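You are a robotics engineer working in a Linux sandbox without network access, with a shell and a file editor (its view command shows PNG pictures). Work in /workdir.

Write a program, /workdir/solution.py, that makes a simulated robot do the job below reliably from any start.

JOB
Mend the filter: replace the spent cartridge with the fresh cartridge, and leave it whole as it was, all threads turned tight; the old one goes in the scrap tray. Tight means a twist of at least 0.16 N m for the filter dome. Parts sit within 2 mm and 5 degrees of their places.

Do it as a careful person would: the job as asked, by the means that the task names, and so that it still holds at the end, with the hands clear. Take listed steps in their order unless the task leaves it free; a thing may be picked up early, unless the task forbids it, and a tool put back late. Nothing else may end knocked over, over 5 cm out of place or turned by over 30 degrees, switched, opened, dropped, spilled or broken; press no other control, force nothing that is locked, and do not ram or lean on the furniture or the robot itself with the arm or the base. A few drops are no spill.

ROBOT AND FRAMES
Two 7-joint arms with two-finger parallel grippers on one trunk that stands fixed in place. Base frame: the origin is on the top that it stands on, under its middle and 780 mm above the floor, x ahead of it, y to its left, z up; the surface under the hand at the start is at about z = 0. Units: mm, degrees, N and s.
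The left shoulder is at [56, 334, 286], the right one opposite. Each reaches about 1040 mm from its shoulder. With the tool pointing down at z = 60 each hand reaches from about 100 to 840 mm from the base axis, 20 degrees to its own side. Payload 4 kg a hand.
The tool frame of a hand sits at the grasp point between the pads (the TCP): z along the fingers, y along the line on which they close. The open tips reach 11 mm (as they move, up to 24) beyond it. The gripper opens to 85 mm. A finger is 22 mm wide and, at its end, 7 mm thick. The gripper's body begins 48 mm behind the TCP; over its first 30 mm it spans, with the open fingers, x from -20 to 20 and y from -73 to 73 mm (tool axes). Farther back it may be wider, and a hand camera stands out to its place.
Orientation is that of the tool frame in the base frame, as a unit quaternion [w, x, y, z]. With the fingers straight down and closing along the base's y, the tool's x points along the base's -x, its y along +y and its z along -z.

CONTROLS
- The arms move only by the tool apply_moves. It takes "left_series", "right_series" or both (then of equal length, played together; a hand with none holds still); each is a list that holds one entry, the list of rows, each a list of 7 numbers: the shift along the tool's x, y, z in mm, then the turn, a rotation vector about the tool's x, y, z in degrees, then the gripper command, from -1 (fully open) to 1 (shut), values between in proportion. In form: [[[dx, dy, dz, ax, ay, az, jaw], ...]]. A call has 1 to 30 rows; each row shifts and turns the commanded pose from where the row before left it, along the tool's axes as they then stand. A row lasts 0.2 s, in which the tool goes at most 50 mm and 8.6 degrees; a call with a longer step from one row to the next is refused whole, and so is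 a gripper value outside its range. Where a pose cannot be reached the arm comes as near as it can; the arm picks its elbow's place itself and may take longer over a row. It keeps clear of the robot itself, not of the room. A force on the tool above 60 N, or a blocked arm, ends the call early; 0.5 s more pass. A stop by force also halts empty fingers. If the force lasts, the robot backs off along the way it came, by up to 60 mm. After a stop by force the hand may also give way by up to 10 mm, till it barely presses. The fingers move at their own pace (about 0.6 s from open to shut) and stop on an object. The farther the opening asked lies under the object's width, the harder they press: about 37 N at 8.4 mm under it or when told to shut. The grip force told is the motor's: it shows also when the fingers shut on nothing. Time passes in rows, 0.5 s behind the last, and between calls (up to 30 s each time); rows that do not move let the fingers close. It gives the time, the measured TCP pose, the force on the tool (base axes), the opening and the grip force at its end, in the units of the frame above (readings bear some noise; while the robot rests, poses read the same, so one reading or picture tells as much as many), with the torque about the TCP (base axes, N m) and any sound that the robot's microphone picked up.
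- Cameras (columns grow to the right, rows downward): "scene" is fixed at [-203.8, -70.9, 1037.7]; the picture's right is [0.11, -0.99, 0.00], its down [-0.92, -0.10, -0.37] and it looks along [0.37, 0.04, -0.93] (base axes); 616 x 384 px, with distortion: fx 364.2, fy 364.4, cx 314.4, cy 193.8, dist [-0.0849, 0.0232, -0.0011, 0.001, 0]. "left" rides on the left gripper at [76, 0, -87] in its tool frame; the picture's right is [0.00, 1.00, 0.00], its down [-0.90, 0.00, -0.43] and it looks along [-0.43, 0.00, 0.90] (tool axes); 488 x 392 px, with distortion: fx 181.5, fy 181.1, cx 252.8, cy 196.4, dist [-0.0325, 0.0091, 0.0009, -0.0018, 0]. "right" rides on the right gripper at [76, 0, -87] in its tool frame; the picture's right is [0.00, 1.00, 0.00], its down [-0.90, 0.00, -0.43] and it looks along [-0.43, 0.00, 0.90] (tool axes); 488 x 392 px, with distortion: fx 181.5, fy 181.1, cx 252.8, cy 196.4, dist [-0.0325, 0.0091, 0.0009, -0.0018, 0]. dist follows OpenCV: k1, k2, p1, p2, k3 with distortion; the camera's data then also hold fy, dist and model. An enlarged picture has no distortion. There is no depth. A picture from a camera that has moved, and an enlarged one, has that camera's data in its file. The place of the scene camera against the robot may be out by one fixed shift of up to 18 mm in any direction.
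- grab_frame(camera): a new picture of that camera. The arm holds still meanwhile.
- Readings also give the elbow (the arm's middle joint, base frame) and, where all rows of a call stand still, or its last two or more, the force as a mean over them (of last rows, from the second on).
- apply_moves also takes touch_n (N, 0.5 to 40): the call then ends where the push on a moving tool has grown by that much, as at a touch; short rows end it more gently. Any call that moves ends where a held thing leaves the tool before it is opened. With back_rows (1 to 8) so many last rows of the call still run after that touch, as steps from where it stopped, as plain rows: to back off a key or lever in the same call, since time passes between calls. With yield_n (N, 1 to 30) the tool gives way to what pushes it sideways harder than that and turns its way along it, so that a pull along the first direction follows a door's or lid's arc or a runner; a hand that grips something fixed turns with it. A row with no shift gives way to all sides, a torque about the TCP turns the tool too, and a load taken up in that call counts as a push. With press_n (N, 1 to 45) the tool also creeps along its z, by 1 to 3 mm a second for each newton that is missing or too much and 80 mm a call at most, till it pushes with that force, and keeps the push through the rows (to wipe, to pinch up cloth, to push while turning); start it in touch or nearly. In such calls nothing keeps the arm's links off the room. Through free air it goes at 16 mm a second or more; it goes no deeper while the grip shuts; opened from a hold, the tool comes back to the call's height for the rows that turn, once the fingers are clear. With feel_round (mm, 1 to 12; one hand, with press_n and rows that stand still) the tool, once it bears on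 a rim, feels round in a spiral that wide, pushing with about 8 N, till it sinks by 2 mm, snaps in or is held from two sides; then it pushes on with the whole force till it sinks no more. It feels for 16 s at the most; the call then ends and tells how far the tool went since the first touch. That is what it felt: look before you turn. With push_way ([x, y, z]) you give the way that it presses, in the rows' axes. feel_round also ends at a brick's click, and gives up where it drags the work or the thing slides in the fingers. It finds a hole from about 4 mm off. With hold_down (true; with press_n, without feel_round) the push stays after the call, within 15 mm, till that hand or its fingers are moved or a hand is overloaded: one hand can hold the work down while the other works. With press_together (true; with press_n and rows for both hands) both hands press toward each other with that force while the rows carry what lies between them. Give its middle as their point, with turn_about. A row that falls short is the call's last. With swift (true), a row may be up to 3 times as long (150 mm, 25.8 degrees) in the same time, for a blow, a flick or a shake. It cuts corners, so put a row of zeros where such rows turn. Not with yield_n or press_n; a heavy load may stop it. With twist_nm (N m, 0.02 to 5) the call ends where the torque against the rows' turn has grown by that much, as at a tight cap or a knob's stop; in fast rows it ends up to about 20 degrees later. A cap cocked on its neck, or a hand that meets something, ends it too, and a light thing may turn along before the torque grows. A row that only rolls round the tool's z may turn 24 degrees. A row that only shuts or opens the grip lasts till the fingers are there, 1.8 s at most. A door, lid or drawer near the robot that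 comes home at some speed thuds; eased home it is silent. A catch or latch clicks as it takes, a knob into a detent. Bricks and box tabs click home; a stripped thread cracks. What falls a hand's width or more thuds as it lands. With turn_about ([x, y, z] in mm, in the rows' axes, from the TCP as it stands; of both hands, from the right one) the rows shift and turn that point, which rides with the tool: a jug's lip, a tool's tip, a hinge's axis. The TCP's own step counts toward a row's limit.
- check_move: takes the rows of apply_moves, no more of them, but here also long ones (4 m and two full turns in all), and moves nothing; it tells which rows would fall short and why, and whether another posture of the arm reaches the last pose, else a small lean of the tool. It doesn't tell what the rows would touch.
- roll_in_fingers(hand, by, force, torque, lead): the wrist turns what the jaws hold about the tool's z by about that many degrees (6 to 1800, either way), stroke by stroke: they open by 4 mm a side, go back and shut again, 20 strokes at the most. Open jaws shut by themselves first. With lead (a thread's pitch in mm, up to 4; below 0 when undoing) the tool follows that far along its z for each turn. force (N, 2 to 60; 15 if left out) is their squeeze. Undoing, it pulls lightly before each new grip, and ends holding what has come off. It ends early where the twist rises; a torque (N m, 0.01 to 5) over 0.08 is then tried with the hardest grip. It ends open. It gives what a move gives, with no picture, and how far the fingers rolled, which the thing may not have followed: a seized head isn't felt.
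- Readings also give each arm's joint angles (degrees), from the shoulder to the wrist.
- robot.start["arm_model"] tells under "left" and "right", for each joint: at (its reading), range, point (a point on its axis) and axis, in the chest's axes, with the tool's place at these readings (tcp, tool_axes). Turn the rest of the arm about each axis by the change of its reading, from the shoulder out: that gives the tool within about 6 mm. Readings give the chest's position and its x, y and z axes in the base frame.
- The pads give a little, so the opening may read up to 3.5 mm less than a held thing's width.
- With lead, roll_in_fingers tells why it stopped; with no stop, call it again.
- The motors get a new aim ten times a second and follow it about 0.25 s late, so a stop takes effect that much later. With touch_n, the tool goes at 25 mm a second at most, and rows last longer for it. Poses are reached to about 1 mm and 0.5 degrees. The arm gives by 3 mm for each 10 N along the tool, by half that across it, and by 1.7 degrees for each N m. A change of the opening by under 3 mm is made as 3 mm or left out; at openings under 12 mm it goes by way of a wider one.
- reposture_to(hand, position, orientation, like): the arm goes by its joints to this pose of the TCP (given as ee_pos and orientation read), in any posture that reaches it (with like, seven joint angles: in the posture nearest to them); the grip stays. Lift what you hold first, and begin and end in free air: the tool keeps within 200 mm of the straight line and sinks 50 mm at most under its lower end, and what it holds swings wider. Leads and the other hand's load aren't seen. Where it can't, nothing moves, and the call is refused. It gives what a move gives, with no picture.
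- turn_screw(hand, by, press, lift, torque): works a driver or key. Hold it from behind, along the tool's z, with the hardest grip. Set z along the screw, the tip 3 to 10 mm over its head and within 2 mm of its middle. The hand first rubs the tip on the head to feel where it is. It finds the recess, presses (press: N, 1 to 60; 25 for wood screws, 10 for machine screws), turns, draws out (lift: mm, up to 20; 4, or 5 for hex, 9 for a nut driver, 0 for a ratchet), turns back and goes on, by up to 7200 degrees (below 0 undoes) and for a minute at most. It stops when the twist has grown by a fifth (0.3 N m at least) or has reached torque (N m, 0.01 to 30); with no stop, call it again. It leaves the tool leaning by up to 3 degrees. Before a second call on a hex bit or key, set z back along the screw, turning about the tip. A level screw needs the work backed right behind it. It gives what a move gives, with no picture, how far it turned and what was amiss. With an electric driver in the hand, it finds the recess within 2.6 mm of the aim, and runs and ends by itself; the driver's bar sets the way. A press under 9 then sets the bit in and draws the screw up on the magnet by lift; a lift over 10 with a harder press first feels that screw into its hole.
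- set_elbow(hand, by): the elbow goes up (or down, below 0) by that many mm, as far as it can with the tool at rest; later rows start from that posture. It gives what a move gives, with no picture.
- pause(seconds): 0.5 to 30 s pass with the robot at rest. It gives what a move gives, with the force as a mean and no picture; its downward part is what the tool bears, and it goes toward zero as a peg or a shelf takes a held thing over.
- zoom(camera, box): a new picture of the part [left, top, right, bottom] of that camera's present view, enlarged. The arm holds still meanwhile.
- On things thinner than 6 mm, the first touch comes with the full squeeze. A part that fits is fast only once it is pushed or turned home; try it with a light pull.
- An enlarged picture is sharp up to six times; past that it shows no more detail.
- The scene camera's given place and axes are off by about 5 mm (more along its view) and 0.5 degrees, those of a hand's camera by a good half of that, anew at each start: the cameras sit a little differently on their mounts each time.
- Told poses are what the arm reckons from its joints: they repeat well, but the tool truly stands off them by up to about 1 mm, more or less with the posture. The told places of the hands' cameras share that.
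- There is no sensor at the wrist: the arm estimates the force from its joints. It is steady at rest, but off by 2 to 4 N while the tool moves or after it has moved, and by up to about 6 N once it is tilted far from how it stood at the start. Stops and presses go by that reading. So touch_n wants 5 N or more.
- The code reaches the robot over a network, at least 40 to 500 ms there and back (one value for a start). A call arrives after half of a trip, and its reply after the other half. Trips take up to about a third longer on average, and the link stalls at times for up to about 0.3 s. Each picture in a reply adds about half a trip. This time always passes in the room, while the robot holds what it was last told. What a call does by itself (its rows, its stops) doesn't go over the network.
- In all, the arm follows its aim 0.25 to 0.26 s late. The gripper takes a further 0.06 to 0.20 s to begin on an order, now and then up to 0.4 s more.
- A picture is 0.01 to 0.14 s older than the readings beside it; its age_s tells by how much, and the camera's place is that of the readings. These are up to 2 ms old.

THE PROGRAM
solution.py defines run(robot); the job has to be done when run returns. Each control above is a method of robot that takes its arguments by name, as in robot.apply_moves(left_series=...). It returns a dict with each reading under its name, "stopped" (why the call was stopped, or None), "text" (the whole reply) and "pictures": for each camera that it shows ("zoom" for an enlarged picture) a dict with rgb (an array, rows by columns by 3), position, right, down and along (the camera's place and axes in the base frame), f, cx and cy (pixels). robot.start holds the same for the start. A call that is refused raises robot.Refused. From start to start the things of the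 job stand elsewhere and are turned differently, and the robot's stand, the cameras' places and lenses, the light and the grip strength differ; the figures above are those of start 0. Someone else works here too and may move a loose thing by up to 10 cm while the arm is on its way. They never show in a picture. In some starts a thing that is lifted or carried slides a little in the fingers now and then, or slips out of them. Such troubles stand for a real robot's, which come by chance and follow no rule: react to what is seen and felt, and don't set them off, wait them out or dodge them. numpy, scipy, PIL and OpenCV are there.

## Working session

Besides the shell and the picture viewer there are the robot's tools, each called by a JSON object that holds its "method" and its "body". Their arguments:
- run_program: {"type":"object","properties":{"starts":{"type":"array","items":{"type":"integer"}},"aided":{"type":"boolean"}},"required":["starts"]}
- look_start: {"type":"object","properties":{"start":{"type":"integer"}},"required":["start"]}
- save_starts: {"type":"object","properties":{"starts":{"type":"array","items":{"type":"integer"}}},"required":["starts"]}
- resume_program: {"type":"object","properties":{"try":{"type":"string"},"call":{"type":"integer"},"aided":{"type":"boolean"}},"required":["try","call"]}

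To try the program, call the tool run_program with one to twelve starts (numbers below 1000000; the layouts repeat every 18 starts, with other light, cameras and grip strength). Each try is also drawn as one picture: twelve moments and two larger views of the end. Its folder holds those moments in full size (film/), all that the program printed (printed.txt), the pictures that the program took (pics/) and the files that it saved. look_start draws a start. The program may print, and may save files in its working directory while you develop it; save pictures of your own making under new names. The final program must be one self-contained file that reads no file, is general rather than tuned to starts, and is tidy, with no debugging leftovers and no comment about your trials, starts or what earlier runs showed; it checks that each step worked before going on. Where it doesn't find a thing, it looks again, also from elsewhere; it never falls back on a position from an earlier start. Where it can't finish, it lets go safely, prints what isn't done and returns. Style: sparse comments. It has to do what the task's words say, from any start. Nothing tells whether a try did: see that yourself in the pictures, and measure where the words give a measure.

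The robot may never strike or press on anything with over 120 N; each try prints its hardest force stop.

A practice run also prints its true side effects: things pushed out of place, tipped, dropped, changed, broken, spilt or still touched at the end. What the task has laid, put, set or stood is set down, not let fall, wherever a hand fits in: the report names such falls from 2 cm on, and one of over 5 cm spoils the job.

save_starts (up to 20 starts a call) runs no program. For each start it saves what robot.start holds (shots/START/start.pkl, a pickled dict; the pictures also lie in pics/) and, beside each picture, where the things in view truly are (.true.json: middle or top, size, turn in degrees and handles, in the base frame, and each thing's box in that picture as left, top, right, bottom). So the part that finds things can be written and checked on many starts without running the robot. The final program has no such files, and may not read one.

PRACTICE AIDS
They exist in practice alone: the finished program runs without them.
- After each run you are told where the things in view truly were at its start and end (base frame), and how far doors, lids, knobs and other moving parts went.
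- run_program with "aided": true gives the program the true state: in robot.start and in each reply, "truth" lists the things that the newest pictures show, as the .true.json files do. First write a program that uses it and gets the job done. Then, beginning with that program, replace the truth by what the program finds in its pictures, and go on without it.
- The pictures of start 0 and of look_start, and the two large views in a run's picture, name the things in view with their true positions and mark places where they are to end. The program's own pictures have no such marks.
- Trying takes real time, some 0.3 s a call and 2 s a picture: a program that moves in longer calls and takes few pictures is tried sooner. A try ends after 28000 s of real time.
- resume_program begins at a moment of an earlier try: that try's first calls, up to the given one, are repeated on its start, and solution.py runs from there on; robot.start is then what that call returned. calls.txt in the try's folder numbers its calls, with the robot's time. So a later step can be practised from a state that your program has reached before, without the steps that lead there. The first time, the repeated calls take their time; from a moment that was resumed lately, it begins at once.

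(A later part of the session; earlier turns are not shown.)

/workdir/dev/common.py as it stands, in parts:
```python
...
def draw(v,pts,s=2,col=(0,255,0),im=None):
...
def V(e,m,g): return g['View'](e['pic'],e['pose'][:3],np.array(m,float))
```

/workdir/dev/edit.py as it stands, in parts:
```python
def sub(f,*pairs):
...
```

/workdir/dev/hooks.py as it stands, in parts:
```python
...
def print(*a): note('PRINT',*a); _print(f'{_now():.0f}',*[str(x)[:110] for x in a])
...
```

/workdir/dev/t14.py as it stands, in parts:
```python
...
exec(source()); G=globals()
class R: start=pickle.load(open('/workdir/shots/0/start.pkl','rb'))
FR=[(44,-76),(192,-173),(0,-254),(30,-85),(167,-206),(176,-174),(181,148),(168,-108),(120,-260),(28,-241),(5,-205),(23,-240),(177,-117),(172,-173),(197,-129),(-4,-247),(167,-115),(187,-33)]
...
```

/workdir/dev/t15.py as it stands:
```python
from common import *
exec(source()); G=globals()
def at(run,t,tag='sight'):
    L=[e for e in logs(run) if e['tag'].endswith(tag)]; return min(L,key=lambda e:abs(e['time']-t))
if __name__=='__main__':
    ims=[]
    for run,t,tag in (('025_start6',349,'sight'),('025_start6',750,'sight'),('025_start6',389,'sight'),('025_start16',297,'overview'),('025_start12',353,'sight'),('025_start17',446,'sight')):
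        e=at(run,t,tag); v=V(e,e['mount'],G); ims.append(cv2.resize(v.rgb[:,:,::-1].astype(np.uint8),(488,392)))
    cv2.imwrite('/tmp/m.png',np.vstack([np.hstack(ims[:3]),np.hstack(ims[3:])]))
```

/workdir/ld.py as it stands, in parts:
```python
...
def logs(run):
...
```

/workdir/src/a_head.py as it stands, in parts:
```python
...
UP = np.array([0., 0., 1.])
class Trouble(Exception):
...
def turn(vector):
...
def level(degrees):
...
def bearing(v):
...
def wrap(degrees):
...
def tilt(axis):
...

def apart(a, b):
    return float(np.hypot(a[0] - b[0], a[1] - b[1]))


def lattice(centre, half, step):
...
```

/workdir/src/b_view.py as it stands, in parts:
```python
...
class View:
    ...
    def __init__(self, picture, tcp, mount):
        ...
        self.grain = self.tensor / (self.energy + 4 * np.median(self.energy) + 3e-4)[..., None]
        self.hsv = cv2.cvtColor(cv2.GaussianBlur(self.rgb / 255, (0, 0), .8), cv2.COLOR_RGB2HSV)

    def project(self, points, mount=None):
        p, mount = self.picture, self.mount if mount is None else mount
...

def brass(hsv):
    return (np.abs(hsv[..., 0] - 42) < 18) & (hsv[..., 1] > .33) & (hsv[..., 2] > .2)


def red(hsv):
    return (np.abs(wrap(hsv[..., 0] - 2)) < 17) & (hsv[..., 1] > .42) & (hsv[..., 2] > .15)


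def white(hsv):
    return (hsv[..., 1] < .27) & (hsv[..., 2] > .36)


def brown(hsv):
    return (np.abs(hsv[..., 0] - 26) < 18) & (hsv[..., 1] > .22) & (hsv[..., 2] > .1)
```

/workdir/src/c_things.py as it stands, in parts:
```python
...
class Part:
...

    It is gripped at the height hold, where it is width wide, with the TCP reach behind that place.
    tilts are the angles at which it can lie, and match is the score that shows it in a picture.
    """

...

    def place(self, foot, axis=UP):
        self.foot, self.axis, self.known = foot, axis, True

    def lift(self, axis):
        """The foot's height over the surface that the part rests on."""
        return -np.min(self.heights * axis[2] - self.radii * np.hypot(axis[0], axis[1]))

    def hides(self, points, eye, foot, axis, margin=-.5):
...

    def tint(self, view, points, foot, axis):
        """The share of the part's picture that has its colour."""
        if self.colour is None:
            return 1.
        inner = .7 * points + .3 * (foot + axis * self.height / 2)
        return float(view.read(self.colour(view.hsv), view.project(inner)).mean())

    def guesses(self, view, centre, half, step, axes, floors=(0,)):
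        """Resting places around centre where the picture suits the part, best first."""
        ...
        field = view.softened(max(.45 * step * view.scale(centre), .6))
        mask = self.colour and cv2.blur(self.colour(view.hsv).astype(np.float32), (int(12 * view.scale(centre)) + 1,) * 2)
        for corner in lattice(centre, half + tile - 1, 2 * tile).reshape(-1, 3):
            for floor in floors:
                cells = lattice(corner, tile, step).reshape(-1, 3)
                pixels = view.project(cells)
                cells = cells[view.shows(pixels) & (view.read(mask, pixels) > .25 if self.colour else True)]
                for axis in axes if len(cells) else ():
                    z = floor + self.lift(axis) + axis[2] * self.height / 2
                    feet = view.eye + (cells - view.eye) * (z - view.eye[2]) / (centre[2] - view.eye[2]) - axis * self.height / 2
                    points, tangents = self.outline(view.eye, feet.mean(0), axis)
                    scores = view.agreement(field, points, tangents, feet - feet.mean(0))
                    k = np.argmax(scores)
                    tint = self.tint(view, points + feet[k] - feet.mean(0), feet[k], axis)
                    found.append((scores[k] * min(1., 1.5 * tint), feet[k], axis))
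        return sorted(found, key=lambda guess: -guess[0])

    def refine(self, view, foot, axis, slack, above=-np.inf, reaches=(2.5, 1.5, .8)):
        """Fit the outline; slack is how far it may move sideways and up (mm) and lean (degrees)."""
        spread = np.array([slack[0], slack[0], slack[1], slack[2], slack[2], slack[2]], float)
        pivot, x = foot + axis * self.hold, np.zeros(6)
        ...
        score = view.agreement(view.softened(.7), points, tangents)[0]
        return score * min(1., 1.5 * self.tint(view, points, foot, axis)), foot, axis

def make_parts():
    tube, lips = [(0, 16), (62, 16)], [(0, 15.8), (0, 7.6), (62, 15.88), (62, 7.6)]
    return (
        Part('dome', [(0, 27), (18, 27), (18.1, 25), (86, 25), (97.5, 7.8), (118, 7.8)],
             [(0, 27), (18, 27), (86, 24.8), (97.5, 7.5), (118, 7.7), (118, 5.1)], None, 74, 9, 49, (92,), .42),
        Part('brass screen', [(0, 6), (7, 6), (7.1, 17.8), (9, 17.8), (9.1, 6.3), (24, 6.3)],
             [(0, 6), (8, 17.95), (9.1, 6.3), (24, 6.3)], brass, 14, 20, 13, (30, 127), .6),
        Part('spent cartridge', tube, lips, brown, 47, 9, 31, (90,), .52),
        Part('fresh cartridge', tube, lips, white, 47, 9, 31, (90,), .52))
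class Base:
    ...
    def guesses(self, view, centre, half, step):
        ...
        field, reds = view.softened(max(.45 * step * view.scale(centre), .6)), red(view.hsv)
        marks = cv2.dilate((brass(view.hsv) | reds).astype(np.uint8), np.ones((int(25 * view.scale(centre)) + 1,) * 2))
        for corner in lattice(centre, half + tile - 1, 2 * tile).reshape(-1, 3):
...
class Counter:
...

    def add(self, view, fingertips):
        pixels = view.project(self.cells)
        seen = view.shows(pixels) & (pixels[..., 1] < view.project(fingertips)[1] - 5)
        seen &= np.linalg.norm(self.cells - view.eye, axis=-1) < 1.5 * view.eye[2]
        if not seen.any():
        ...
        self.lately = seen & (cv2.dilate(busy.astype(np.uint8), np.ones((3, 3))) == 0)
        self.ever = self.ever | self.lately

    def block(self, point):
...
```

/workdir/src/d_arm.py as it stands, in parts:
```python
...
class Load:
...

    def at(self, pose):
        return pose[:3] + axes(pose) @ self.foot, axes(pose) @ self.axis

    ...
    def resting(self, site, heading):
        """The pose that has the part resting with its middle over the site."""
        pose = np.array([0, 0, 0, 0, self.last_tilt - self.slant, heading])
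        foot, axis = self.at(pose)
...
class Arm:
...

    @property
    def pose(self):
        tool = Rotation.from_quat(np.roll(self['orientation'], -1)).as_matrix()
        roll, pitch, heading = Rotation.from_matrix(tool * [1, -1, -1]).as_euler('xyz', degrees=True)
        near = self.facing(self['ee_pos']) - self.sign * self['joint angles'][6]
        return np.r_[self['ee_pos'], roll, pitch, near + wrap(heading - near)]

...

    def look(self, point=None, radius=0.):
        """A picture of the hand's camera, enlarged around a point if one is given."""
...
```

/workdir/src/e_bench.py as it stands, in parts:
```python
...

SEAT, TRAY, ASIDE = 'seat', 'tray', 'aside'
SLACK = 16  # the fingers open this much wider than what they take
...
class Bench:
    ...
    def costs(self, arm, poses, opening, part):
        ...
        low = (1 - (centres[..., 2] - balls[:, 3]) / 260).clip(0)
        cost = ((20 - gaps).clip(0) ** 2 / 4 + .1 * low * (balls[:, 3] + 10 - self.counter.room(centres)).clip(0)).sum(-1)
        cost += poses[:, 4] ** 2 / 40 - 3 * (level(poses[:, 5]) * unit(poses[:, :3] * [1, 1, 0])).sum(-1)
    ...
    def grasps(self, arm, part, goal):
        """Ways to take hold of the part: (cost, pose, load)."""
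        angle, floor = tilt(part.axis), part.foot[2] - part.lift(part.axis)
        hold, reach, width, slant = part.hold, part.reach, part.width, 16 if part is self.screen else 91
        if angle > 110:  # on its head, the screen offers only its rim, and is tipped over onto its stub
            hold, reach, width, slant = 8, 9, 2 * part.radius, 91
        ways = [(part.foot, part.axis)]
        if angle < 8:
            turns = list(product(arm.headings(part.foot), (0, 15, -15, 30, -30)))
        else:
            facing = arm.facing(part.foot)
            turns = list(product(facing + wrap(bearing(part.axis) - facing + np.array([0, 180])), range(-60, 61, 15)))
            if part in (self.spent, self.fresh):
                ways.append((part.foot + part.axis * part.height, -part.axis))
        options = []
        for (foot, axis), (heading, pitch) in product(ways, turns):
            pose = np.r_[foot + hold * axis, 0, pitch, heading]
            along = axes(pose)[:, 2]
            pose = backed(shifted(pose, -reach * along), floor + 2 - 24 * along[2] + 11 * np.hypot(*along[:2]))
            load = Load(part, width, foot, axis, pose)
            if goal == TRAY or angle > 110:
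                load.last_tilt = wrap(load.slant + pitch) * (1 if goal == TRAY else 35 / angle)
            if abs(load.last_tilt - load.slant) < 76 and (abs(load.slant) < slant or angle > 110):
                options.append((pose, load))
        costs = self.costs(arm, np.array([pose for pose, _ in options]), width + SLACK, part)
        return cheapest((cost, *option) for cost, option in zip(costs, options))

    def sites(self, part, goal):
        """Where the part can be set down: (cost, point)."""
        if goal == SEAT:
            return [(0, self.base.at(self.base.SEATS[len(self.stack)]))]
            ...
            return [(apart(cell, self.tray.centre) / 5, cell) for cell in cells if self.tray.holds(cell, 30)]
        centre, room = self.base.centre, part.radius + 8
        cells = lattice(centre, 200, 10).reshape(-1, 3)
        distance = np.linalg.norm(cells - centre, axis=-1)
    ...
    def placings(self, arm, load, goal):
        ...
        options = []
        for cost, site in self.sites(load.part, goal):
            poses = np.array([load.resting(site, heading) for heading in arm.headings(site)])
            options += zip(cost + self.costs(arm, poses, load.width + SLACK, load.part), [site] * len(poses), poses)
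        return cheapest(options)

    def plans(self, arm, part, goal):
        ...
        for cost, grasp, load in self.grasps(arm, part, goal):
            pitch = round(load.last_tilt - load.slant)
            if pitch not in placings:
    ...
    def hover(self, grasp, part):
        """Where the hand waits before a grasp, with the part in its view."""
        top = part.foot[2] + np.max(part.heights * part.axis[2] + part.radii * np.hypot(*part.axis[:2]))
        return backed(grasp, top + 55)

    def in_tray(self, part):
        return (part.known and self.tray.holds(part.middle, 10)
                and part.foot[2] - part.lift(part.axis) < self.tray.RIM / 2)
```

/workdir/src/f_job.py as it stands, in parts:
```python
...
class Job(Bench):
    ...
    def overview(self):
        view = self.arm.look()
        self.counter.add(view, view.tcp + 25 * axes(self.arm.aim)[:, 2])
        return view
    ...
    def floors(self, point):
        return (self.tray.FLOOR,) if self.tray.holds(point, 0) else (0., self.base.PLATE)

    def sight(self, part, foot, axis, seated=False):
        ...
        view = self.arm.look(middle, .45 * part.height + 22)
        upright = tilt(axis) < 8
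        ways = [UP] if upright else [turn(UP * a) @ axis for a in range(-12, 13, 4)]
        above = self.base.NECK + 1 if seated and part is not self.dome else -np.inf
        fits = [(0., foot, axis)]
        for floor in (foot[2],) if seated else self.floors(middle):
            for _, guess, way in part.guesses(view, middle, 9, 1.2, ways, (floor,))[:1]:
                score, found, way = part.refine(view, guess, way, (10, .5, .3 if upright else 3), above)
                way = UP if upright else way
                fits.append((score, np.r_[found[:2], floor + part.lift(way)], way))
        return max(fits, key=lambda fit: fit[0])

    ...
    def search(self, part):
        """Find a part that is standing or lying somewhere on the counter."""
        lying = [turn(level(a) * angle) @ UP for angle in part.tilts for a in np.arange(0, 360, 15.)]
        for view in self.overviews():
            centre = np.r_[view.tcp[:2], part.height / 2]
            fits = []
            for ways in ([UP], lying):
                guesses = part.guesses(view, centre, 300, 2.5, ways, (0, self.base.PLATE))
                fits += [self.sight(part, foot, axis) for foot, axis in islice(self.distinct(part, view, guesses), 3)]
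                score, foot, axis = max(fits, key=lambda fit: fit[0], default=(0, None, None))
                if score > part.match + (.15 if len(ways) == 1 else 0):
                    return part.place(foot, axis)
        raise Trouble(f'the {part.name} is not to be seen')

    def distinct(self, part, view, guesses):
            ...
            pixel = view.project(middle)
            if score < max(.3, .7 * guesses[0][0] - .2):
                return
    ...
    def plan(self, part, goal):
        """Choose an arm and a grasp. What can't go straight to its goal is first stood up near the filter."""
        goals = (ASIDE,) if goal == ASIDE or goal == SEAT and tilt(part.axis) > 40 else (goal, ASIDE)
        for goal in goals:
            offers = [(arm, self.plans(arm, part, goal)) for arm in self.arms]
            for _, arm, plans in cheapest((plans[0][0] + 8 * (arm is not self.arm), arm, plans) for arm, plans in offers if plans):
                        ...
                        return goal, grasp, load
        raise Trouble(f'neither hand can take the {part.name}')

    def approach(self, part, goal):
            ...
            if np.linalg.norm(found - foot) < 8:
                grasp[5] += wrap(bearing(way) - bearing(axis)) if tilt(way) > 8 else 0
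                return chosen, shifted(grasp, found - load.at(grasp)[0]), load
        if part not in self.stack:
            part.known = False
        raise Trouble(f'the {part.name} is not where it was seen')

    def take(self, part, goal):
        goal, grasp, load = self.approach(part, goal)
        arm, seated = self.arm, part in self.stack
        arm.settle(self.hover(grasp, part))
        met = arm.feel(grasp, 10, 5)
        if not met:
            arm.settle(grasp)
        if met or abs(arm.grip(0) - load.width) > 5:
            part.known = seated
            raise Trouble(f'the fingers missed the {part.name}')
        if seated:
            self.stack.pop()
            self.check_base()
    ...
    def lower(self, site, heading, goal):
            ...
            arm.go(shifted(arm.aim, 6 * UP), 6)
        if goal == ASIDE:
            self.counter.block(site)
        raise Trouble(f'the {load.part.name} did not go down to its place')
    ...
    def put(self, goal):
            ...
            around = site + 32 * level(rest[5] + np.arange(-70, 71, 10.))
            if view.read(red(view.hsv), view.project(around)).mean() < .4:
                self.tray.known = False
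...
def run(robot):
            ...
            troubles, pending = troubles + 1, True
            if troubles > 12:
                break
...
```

View /tmp/m.png

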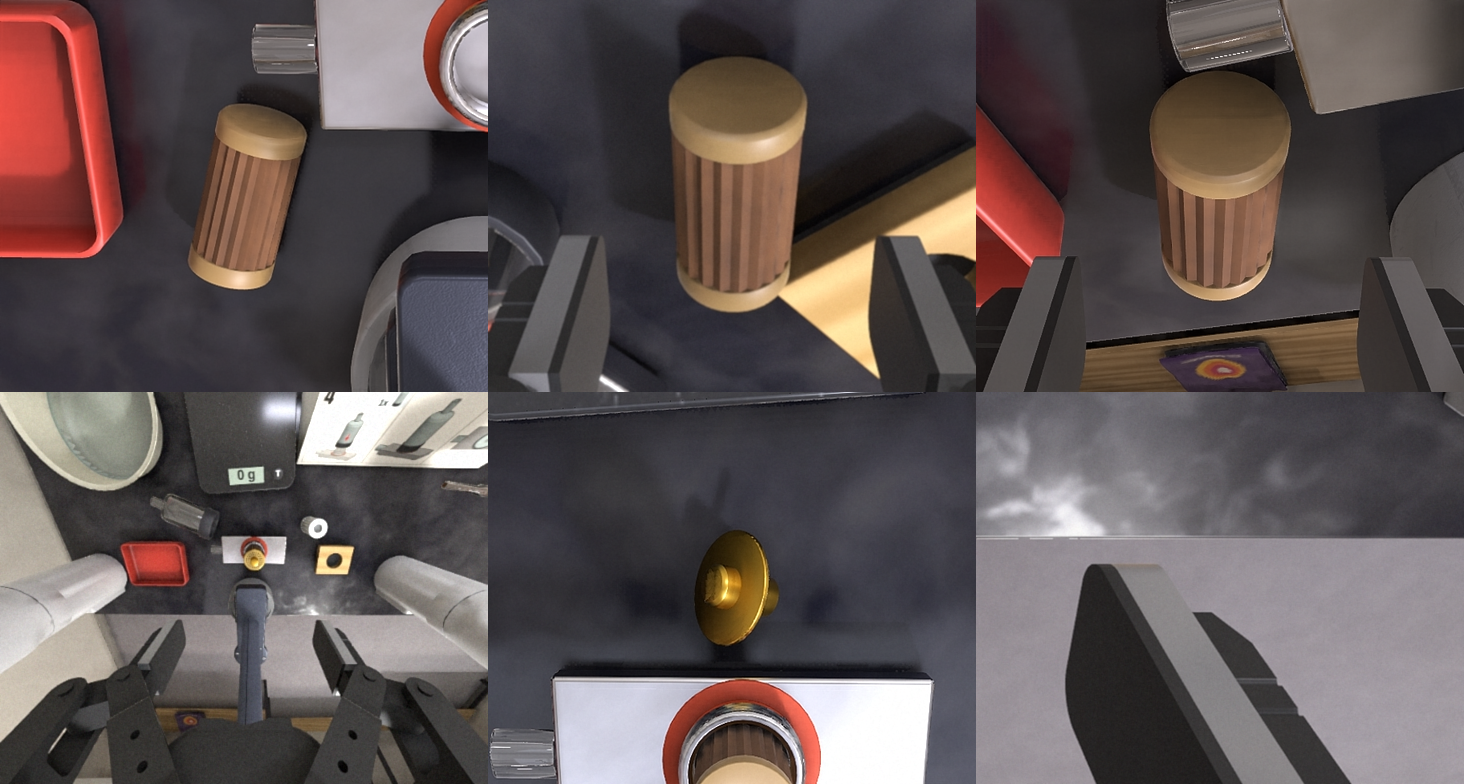

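```bash
cd /workdir/dev && cat > t16.py <<'E'
from t15 import *
import time
L=[e for e in logs('025_start16') if e['tag'].endswith('overview') and e['time']>290]
dome=make_parts()[0]
print(L[0]['truth']['filter dome'])
lying = [turn(level(a) * angle) @ UP for angle in dome.tilts for a in np.arange(0, 360, 15.)]
ims=[]
for e in L[:4]:
    v=V(e,e['mount'],G); t0=time.time()
    g=dome.guesses(v,np.r_[v.tcp[:2],dome.height/2],300,2.5,lying,(0,18))
    mids=np.array([f+a*59 for _,f,a in g]); d=np.linalg.norm(mids[:,:2]-(187,125),axis=1); k=np.argmax(d<15)
    print(e['pose'].round(),f'{time.time()-t0:.0f}s',[(round(s,2),m.round().tolist()) for (s,_,_),m in zip(g[:3],mids)],'true rank',k,round(g[k][0],2),mids[k].round(),bearing(g[k][2]).round())
    best=max((dome.refine(v,np.array([187,125,26.])-59*a,a,(3,.5,2),reaches=(3,2)) for a in lying),key=lambda r:r[0]); print('  refine',round(best[0],2),best[1].round(),best[2].round(2))
    pts,_=dome.outline(v.eye,best[1],best[2]); im=draw(v,pts[::2],5); im0=draw(v,pts[:1],5); c=(v.project(np.array([187,125,26.]))*5).astype(int)
    cr=lambda im:cv2.getRectSubPix(im,(400,300),(float(c[0]),float(c[1]))); ims.append(np.vstack([cr(im0),cr(im)]))
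cv2.imwrite('/tmp/m.png',np.hstack(ims[:3]))
E
python t16.py
```

```text
{'name': 'filter dome', 'centre': [187.0, 125.0, 26.0], 'size': [55.0, 55.0, 118.0], 'yaw': 162.0, 'tilt': 92, 'foot_top_z': [-14.0, 66.0]}
[129.   0. 300.  -0.  -0.   0.] 59s [(np.float64(0.38), [107.0, -124.0, 44.0]), (np.float64(0.37), [-179.0, -214.0, 26.0]), (np.float64(0.37), [-152.0, -201.0, 44.0])] true rank 104 0.27 [183. 128.  26.] 60.0
  refine 0.35 [167.  69.  28.] [ 0.35  0.94 -0.04]
[ 130. -111.  270.    0.    0.   50.] 69s [(np.float64(0.36), [34.0, -366.0, 44.0]), (np.float64(0.35), [198.0, -358.0, 44.0]), (np.float64(0.34), [106.0, -127.0, 44.0])] true rank 1192 0.15 [191. 113.  26.] -120.0
  refine 0.27 [168.  69.  26.] [ 0.3   0.95 -0.01]
[130. 110. 270.   0.  -0. -50.] 61s [(np.float64(0.43), [210.0, 389.0, 44.0]), (np.float64(0.43), [209.0, 406.0, 26.0]), (np.float64(0.41), [207.0, 426.0, 26.0])] true rank 14 0.35 [192. 122.  26.] 75.0
  refine 0.35 [157.  73.  25.] [0.46 0.89 0.  ]
[117.  -6. 134.   0.  -0. -11.] 48s [(np.float64(0.29), [-213.0, -284.0, 26.0]), (np.float64(0.28), [60.0, -43.0, 44.0]), (np.float64(0.28), [-137.0, 367.0, 26.0])] true rank 3 0.28 [183. 126.  26.] 75.0
  refine 0.36 [171.  68.  27.] [ 0.3   0.95 -0.02]
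```

View /tmp/m.png

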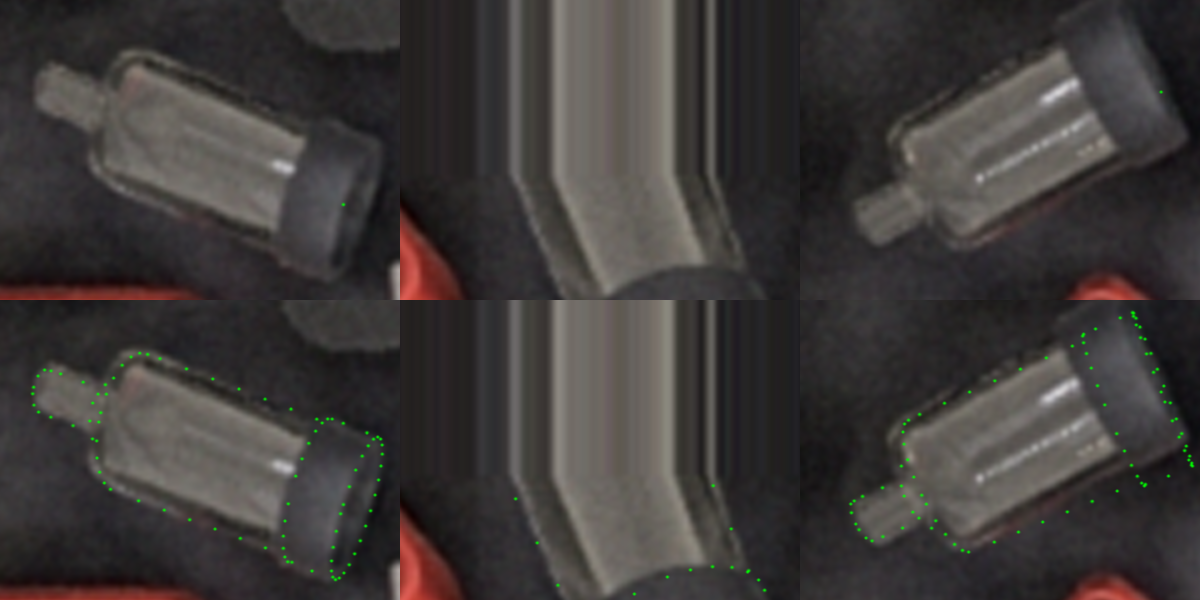

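```bash
cd /workdir && cp -r src src_v1 && python - <<'E'
import sys; sys.path.insert(0,'dev')
from edit import sub
sub('src/b_view.py',
("""cv2.COLOR_RGB2HSV)
""","""cv2.COLOR_RGB2HSV)
        self.novel = np.ones(self.energy.shape, bool)
"""),
("""def brass(hsv):
    return (np.abs(hsv[..., 0] - 42) < 18) & (hsv[..., 1] > .33) & (hsv[..., 2] > .2)


def red(hsv):
    return (np.abs(wrap(hsv[..., 0] - 2)) < 17) & (hsv[..., 1] > .42) & (hsv[..., 2] > .15)


def white(hsv):
    return (hsv[..., 1] < .27) & (hsv[..., 2] > .36)


def brown(hsv):
    return (np.abs(hsv[..., 0] - 26) < 18) & (hsv[..., 1] > .22) & (hsv[..., 2] > .1)
""","""def hued(view, hue, saturation, value):
    return (np.abs(wrap(view.hsv[..., 0] - hue)) < 18) & (view.hsv[..., 1] > saturation) & (view.hsv[..., 2] > value)


def brass(view):
    return hued(view, 42, .33, .2)


def red(view):
    return hued(view, 2, .42, .15)


def brown(view):
    return hued(view, 26, .22, .1)


def white(view):
    return (view.hsv[..., 1] < .27) & (view.hsv[..., 2] > .36)


def glass(view):
    \"\"\"Glass has no colour to go by; in a view of the counter it is sought where something new has come.\"\"\"
    return view.novel
"""))
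sub('src/c_things.py',
("""    tilts are the angles at which it can lie, and match is the score that shows it in a picture.
""","""    tilts maps each angle at which it can lie to the one to let it go at, on its way back upright.
    match is the score that shows it in a picture.
"""),
("""    def place(self, foot, axis=UP):""","""    @property
    def floor(self):
        return self.foot[2] - self.lift(self.axis)

    def place(self, foot, axis=UP):"""),
("""    def lift(self, axis):
        \"\"\"The foot's height over the surface that the part rests on.\"\"\"
        return -np.min(self.heights * axis[2] - self.radii * np.hypot(axis[0], axis[1]))
""","""    def extent(self, axis, way):
        \"\"\"How far the part reaches from its foot along a way.\"\"\"
        return np.max(self.heights * (axis @ way) + self.radii * np.linalg.norm(np.cross(axis, way)))

    def lift(self, axis):
        return self.extent(axis, -UP)

    def rest_tilt(self, axis):
        return min((0, *self.tilts), key=lambda angle: abs(angle - tilt(axis)))
"""),
("""        if self.colour is None:
            return 1.
""",""),
("view.read(self.colour(view.hsv),","view.read(self.colour(view),"),
("""    def guesses(self, view, centre, half, step, axes, floors=(0,)):""","""    def guesses(self, view, centre, half, step, axes, floors, lowest=np.inf):"""),
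("""        mask = self.colour and cv2.blur(self.colour(view.hsv).astype(np.float32), (int(12 * view.scale(centre)) + 1,) * 2)
        for corner in lattice(centre, half + tile - 1, 2 * tile).reshape(-1, 3):
            for floor in floors:
                cells = lattice(corner, tile, step).reshape(-1, 3)
                pixels = view.project(cells)
                cells = cells[view.shows(pixels) & (view.read(mask, pixels) > .25 if self.colour else True)]
                for axis in axes if len(cells) else ():
                    z = floor + self.lift(axis) + axis[2] * self.height / 2
                    feet = view.eye + (cells - view.eye) * (z - view.eye[2]) / (centre[2] - view.eye[2]) - axis * self.height / 2
                    points, tangents = self.outline(view.eye, feet.mean(0), axis)
                    scores = view.agreement(field, points, tangents, feet - feet.mean(0))
                    k = np.argmax(scores)
                    tint = self.tint(view, points + feet[k] - feet.mean(0), feet[k], axis)
                    found.append((scores[k] * min(1., 1.5 * tint), feet[k], axis))
""","""        coloured = self.colour(view).astype(np.float32)
        mask = cv2.blur(coloured, (int(self.radius * view.scale(centre)) + 1,) * 2)
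        for corner in lattice(centre, half + tile - 1, 2 * tile).reshape(-1, 3):
            cells = lattice(corner, tile, step).reshape(-1, 3)
            pixels = view.project(cells)
            cells = cells[view.shows(pixels) & (pixels[:, 1] < lowest) & (view.read(mask, pixels) > .25)]
            for floor, axis in product(floors(corner), axes) if len(cells) else ():
                z = floor + self.lift(axis) + axis[2] * self.height / 2
                feet = view.eye + (cells - view.eye) * (z - view.eye[2]) / (centre[2] - view.eye[2]) - axis * self.height / 2
                points, tangents = self.outline(view.eye, feet.mean(0), axis)
                scores = view.agreement(field, points, tangents, feet - feet.mean(0))
                k = np.argmax(scores)
                tint = self.tint(view, coloured, points + feet[k] - feet.mean(0), feet[k], axis)
                found.append((scores[k] * tint, feet[k], axis))
"""),
("""    def tint(self, view, points, foot, axis):
        \"\"\"The share of the part's picture that has its colour.\"\"\"""","""    def tint(self, view, coloured, points, foot, axis):
        \"\"\"How well the inside of an outline has the part's colour (0 to 1).\"\"\""""),
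("return float(view.read(self.colour(view), view.project(inner)).mean())","return min(1., 1.5 * view.read(coloured, view.project(inner)).mean())"),
("return score * min(1., 1.5 * self.tint(view, points, foot, axis)), foot, axis","return score * self.tint(view, self.colour(view), points, foot, axis), foot, axis"),
("slack[2], slack[2], slack[2]], float)","slack[2], slack[2], 4], float)"),
("[(0, 15.8), (0, 7.6), (62, 15.88), (62, 7.6)]","[(0, 15.8), (62, 15.88), (62, 7.6)]"),
("None, 74, 9, 49, (92,), .42)","glass, 74, 9, 49, {92: 0}, .42)"),
("(30, 127), .6)","{30: 0, 127: 50, 180: 127}, .6)"),
("(90,), .52)","{90: 0, 180: 90}, .52)"),
("red(view.hsv)","red(view)"),("brass(view.hsv)","brass(view)"),
("""    def add(self, view, fingertips):
        pixels = view.project(self.cells)
        seen = view.shows(pixels) & (pixels[..., 1] < view.project(fingertips)[1] - 5)
""","""    def add(self, view, lowest):
        pixels = view.project(self.cells)
        seen = view.shows(pixels) & (pixels[..., 1] < lowest)
"""),
("""        self.ever = self.ever | self.lately
""","""        marks = np.zeros(view.novel.shape, np.uint8)
        marks[tuple(pixels[seen & self.ever & ~self.lately][:, ::-1].astype(int).T)] = 1
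        view.novel = cv2.dilate(marks, np.ones((3, 3))) > 0
        self.ever = self.ever | self.lately
"""))
sub('src/a_head.py',("""def apart(a, b):""","""def leaning(angle, bearings):
    \"\"\"Axes at one tilt, toward each of the bearings.\"\"\"
    a = np.radians(angle)
    return [np.cos(a) * UP + np.sin(a) * level(b) for b in (bearings if angle % 180 else [0.])]


def apart(a, b):"""))
sub('src/d_arm.py',("self.last_tilt - self.slant, heading])","self.last_pitch, heading])"),
("""    def at(self, pose):
        return pose[:3]""","""    @property
    def last_pitch(self):
        return wrap(self.last_tilt - self.slant)

    def at(self, pose):
        return pose[:3]"""),
("""    def look(self, point=None, radius=0.):""","""    def finger_row(self, view):
        \"\"\"The row of the picture below which the fingers are in the way.\"\"\"
        return view.project(view.tcp + 25 * axes(self.aim)[:, 2])[1] - 5

    def look(self, point=None, radius=0.):"""))
sub('src/e_bench.py',
("SEAT, TRAY, ASIDE = 'seat', 'tray', 'aside'","SEAT, TRAY, ASIDE, CLEAR = 'seat', 'tray', 'aside', 'clear'  # aside stands a part up, clear lays it as it lay"),
("""        angle, floor = tilt(part.axis), part.foot[2] - part.lift(part.axis)
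        hold, reach, width, slant = part.hold, part.reach, part.width, 16 if part is self.screen else 91
        if angle > 110:  # on its head, the screen offers only its rim, and is tipped over onto its stub
            hold, reach, width, slant = 8, 9, 2 * part.radius, 91
        ways = [(part.foot, part.axis)]
        if angle < 8:
            turns = list(product(arm.headings(part.foot), (0, 15, -15, 30, -30)))
        else:
            facing = arm.facing(part.foot)
            turns = list(product(facing + wrap(bearing(part.axis) - facing + np.array([0, 180])), range(-60, 61, 15)))
            if part in (self.spent, self.fresh):
                ways.append((part.foot + part.axis * part.height, -part.axis))
        options = []
        for (foot, axis), (heading, pitch) in product(ways, turns):
            pose = np.r_[foot + hold * axis, 0, pitch, heading]
            along = axes(pose)[:, 2]
            pose = backed(shifted(pose, -reach * along), floor + 2 - 24 * along[2] + 11 * np.hypot(*along[:2]))
            load = Load(part, width, foot, axis, pose)
            if goal == TRAY or angle > 110:
                load.last_tilt = wrap(load.slant + pitch) * (1 if goal == TRAY else 35 / angle)
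            if abs(load.last_tilt - load.slant) < 76 and (abs(load.slant) < slant or angle > 110):
                options.append((pose, load))
        costs = self.costs(arm, np.array([pose for pose, _ in options]), width + SLACK, part)
        return cheapest((cost, *option) for cost, option in zip(costs, options))
""","""        angle, facing = part.rest_tilt(part.axis), arm.facing(part.foot)
        hold, reach, width, slant = part.hold, part.reach, part.width, 180 if angle else 31
        if part is self.screen:  # it is taken by its knob, or by its rim when the knob is underneath
            hold, reach, width, slant = (8, 9, 2 * part.radius, 180) if angle > 90 else (hold, reach, width, 16)
        headings = facing + wrap(bearing(part.axis) - facing + np.array([0, 180])) if angle % 180 else arm.headings(part.foot)
        options = []
        for heading, pitch in product(headings, range(-60, 61, 15)):
            pose = np.r_[part.foot + hold * part.axis, 0, pitch, heading]
            along = axes(pose)[:, 2]
            pose = backed(shifted(pose, -reach * along), part.floor + 2 - 24 * along[2] + 11 * np.hypot(*along[:2]))
            load = Load(part, width, part.foot, part.axis, pose)
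            load.last_tilt = load.slant + pitch if goal in (TRAY, CLEAR) else np.sign(load.slant) * part.tilts.get(angle, 0)
            if abs(load.last_pitch) < 65 and abs(load.slant) <= slant:
                options.append((pose, load))
        costs = self.costs(arm, np.array([pose for pose, _ in options]), width + SLACK, part)
        return cheapest((cost, *option) for cost, option in zip(costs, options))
"""),
("""    def sites(self, part, goal):
        \"\"\"Where the part can be set down: (cost, point).\"\"\"
""","""    def sites(self, load, goal):
        \"\"\"Where the load can be set down: (cost, point).\"\"\"
        part = load.part
"""),
("""        centre, room = self.base.centre, part.radius + 8
""","""        centre, room = self.base.centre, part.radius + (18 if abs(load.last_tilt) > 8 else 8)
"""),
("""        for cost, site in self.sites(load.part, goal):
            poses = np.array([load.resting(site, heading) for heading in arm.headings(site)])
            options += zip(cost + self.costs(arm, poses, load.width + SLACK, load.part), [site] * len(poses), poses)
        return cheapest(options)
""","""        for cost, site in self.sites(load, goal):
            poses = np.array([load.resting(site, heading) for heading in arm.headings(site)])
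            cost += self.costs(arm, poses, load.width + SLACK, load.part)
            if abs(load.last_tilt) > 8:
                gaps, centres = clearances(poses, load.balls(), self.posts(load.part)[:-len(FIXTURES)])
                cost += (8 - gaps.min(-1)).clip(0) ** 2
                if goal != TRAY:  # it has to be taken again, by a hand that leans over its top
                    again = np.c_[poses[:, :4], np.full(len(poses), 45 * np.sign(load.last_tilt)), poses[:, 5]]
                    cost += self.costs(arm, again, load.width + SLACK, load.part).clip(max=300)
                    cost += 5 * (12 - self.counter.room(centres).min(-1)).clip(0)
            options += zip(cost, [site] * len(poses), poses)
        return cheapest(options)
"""),
("pitch = round(load.last_tilt - load.slant)","pitch = round(load.last_pitch), round(load.last_tilt)"),
("""            pitch = round(load.last_pitch), round(load.last_tilt)
            if pitch not in placings:
                placings[pitch] = self.placings(arm, load, goal)
            plans += [(cost + more, grasp, load, rest) for more, _, rest in placings[pitch][:1]]
        return cheapest(plans)
""","""            kind = round(load.last_pitch), round(load.last_tilt)
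            if kind not in placings:
                placings[kind] = self.placings(arm, load, goal)
            plans += [(cost + more, grasp, load, rest) for more, _, rest in placings[kind][:1]]
        return cheapest(plans)

    def shoves(self, arm, part):
        \"\"\"Ways to slide the part toward free room with the shut fingers: (cost, first pose, last pose).\"\"\"
        options, posts, headings = [], self.posts(part)[:-len(FIXTURES)], arm.headings(part.foot)[::3]
        for way in level(np.arange(0, 360, 20.)):
            behind = part.extent(part.axis, -way) + (part.middle - part.foot) @ way + 14
            first, last = (np.array([plumb(part.middle + s * way, part.floor + 28, h) for h in headings])
                           for s in (-behind, 54 - behind))
            path = np.array([plumb(part.middle + s * way, part.floor + 12, 0) for s in range(0, 41, 10)])
            gaps = clearances(path, np.array([[0, 0, 0, 10.]]), posts)[0][:, 0]
            room = self.counter.room(path)
            if gaps.min() > min(gaps[0] - 2, part.radius) and room.min() > min(room[0] - 4, part.radius):
                costs = self.costs(arm, first, 0, part) + self.costs(arm, last, 0, part)
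                options += zip(costs / 4 - 3 * min(room[-1], 50), first, last)
        return cheapest(options)
"""),
("""        top = part.foot[2] + np.max(part.heights * part.axis[2] + part.radii * np.hypot(*part.axis[:2]))
        return backed(grasp, top + 55)
""","""        return backed(grasp, part.foot[2] + part.extent(part.axis, UP) + 55)
"""),
("""        return (part.known and self.tray.holds(part.middle, 10)
                and part.foot[2] - part.lift(part.axis) < self.tray.RIM / 2)""","""        return part.known and self.tray.holds(part.middle, 10) and part.floor < self.tray.RIM / 2"""),
("+ .1 * low * (balls","+ (.1 + .4 * (balls[:, 3] > 25) * low ** 2) * low * (balls"))
sub('src/f_job.py',
("self.counter.add(view, view.tcp + 25 * axes(self.arm.aim)[:, 2])","self.counter.add(view, self.arm.finger_row(view))"),
("""        return (self.tray.FLOOR,) if self.tray.holds(point, 0) else (0., self.base.PLATE)
""","""        \"\"\"The heights at which something may rest near a point.\"\"\"
        if self.tray.holds(point, 0):
            return (self.tray.FLOOR,)
        return (0., self.base.PLATE, self.base.NECK)[:2 + (apart(point, self.base.centre) < 45)]
"""),
("""        upright = tilt(axis) < 8
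        ways = [UP] if upright else [turn(UP * a) @ axis for a in range(-12, 13, 4)]
        above = self.base.NECK + 1 if seated and part is not self.dome else -np.inf
        fits = [(0., foot, axis)]
        for floor in (foot[2],) if seated else self.floors(middle):
            for _, guess, way in part.guesses(view, middle, 9, 1.2, ways, (floor,))[:1]:
                score, found, way = part.refine(view, guess, way, (10, .5, .3 if upright else 3), above)
                way = UP if upright else way
                fits.append((score, np.r_[found[:2], floor + part.lift(way)], way))
""","""        angle = part.rest_tilt(axis)
        above = self.base.NECK + 1 if seated and part is not self.dome else -np.inf
        fits = [(0., foot, axis)]
        for floor, end in product((foot[2],) if seated else self.floors(middle), (0, 180) if angle == 90 else (0,)):
            ways = leaning(angle, bearing(axis) + end + np.arange(-16, 17, 4.))
            for _, guess, way in part.guesses(view, middle, 9, 1.2, ways, lambda _: (floor,))[:1]:
                score, found, way = part.refine(view, guess, way, (10, .5, .3), above)
                way, = leaning(angle, [bearing(way)])
                fits.append((score, np.r_[found[:2], floor + part.lift(way)], way))
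"""),
("""        lying = [turn(level(a) * angle) @ UP for angle in part.tilts for a in np.arange(0, 360, 15.)]
        for view in self.overviews():
            centre = np.r_[view.tcp[:2], part.height / 2]
            fits = []
            for ways in ([UP], lying):
                guesses = part.guesses(view, centre, 300, 2.5, ways, (0, self.base.PLATE))
                fits += [self.sight(part, foot, axis) for foot, axis in islice(self.distinct(part, view, guesses), 3)]
                score, foot, axis = max(fits, key=lambda fit: fit[0], default=(0, None, None))
                if score > part.match + (.15 if len(ways) == 1 else 0):
                    return part.place(foot, axis)
        raise Trouble(f'the {part.name} is not to be seen')
""","""        lying = [axis for angle in part.tilts for axis in leaning(angle, np.arange(0, 360, 15.))]
        best = 0., None, None
        for k, view in enumerate(self.overviews()):
            centre, lowest = np.r_[view.tcp[:2], part.radius], self.arm.finger_row(view)
            for ways in ([UP], lying):
                guesses = part.guesses(view, centre, 300, 2.5, ways, self.floors, lowest)
                for foot, axis in islice(self.distinct(part, view, guesses), 3):
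                    best = max(best, self.sight(part, foot, axis), key=lambda fit: fit[0])
                if best[0] > part.match + .14:
                    return part.place(*best[1:])
            if best[0] > part.match + .04 * (3 - min(k, 3)):
                return part.place(*best[1:])
        raise Trouble(f'the {part.name} is not to be seen')
"""),
("if score < max(.3, .7 * guesses[0][0] - .2):","if score < max(.45 * part.match, .7 * guesses[0][0] - .2):"),
("""        \"\"\"Choose an arm and a grasp. What can't go straight to its goal is first stood up near the filter.\"\"\"
        goals = (ASIDE,) if goal == ASIDE or goal == SEAT and tilt(part.axis) > 40 else (goal, ASIDE)
        for goal in goals:
""","""        \"\"\"Choose an arm and a grasp. What can't go straight to its goal is first brought to a better place.\"\"\"
        angle = part.rest_tilt(part.axis)
        goals = [goal] * (goal == TRAY or goal == SEAT and angle < 40) + [ASIDE] + [CLEAR] * (angle > 0)
        for goal in goals:
"""),
("""        raise Trouble(f'neither hand can take the {part.name}')
""","""        if part not in self.stack:
            self.shove(part)
        raise Trouble(f'neither hand could take the {part.name} where it was')

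    def shove(self, part):
        offers = cheapest((cost, arm, *poses) for arm in self.arms for cost, *poses in self.shoves(arm, part)[:3])
        for _, arm, first, last in offers:
            self.use(arm)
            if self.try_travel(self.hover(first, part), first, last):
                part.known = False
                arm.grip(0)
                if not arm.feel(first, 7, 5):
                    arm.feel(last, 8, 5)
                return arm.go(backed(arm.aim, 195))
        part.known = False
"""),
("if tilt(way) > 8 else 0","if part.rest_tilt(way) % 180 else 0"),
("""        if goal == ASIDE:
            self.counter.block(site)""","""        if goal in (ASIDE, CLEAR):
            self.counter.block(site)"""),
("""        if goal == ASIDE:
            self.overview()""","""        if goal in (ASIDE, CLEAR):
            self.overview()"""),
("red(view.hsv)","red(view)"),
("if troubles > 12:","if troubles > 15:"))
E
cat > dev/t17.py <<'E'
from t15 import *
import time
class R: start=pickle.load(open('/workdir/shots/0/start.pkl','rb'))
NAME={'dome':'filter dome'}
def replay(run,name,tag,tmin=0,n=1):
    L=[e for e in logs(run) if e['tag'].endswith('overview')]
    j=Job(R); j.base.centre=np.array([117.,-5,0]); j.base.yaw=90; j.base.known=True; j.arm=j.arms[0]
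    part=[p for p in j.parts if p.name.startswith(name)][0]
    for e in L:
        v=V(e,e['mount'],G); j.arm.aim=e['pose']; low=j.arm.finger_row(v); j.counter.add(v,low)
        if not j.tray.known: j.tray.find(v,j.base)
        if tag in e['tag'] and e['time']>tmin and n:
            n-=1; t=e['truth'][NAME.get(part.name,part.name)]; s=f"{run} {e['time']:.0f} true {t['centre']} {t['tilt']}"
            for ways in ([UP],[a for g in part.tilts for a in leaning(g,np.arange(0,360,15.))]):
                t0=time.time(); g=part.guesses(v,np.r_[v.tcp[:2],part.radius],300,2.5,ways,j.floors,low)
                sc={id(f):s_ for s_,f,a in g}
                s+=f' | {time.time()-t0:.0f}s '+' '.join(f'{sc[id(f)]:.2f}{(f+a*part.height/2).round().astype(int).tolist()}/{tilt(a):.0f}' for f,a in islice(j.distinct(part,v,g),3))
                if t['tilt']==0 and name!='fresh': break
            print(s)
if __name__=='__main__':
    replay('025_start16','dome','search',290,3); replay('024_start32','dome','search',500); replay('025_start6','spent','search',330); replay('025_start12','brass','search',330); replay('025_start17','fresh','search',400)
    for r in ('020_start0','020_start2','020_start8','020_start15','024_start3','024_start9','024_start10','024_start25','024_start30'): replay(r,'dome','search',300)
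E
cd dev && python t17.py
```

```text
025_start16 296 true [187.0, 125.0, 26.0] 92 | 1s  | 12s 0.28[182, 127, 26]/92 0.23[176, 108, 44]/92 0.21[157, 113, 44]/92
025_start16 342 true [187.0, 125.0, 26.0] 92 | 0s  | 11s 
025_start16 388 true [187.0, 125.0, 26.0] 92 | 1s 0.23[171, 93, 59]/0 0.21[180, 116, 77]/0 0.19[37, -6, 77]/0 | 16s 0.34[191, 123, 26]/92 0.25[30, 2, 44]/92 0.25[-98, 57, 26]/92
024_start32 526 true [179.0, 96.0, 59.0] 0 | 0s 0.62[180, 97, 59]/0
025_start6 342 true [62.0, 89.0, 16.0] 91 | 0s 0.76[182, 39, 31]/0 0.53[112, -153, 31]/0 | 1s 0.86[182, 39, 31]/180 0.67[62, 91, 16]/90 0.62[62, 91, 16]/90
025_start12 344 true [172.0, -3.0, 13.0] 127 | 0s 0.47[172, -2, 12]/0 0.34[95, -5, 12]/0 | 1s 0.47[109, -4, 51]/30 0.43[175, 0, 12]/180 0.41[173, -2, 13]/30
025_start17 422 true [130.0, -11.0, 69.0] 0 | 0s 0.71[126, -13, 49]/0 0.36[250, -9, 31]/0 0.34[247, 28, 31]/0 | 8s 0.66[126, -13, 49]/180 0.50[118, 39, 34]/90 0.48[284, -113, 16]/90
020_start0 404 true [186.0, -95.0, 59.0] 0 | 1s 0.57[187, -94, 59]/0
024_start9 544 true [186.0, -54.0, 59.0] 0 | 1s 0.61[188, -53, 59]/0
024_start25 426 true [175.0, 94.0, 59.0] 0 | 1s 0.60[174, 94, 59]/0
```

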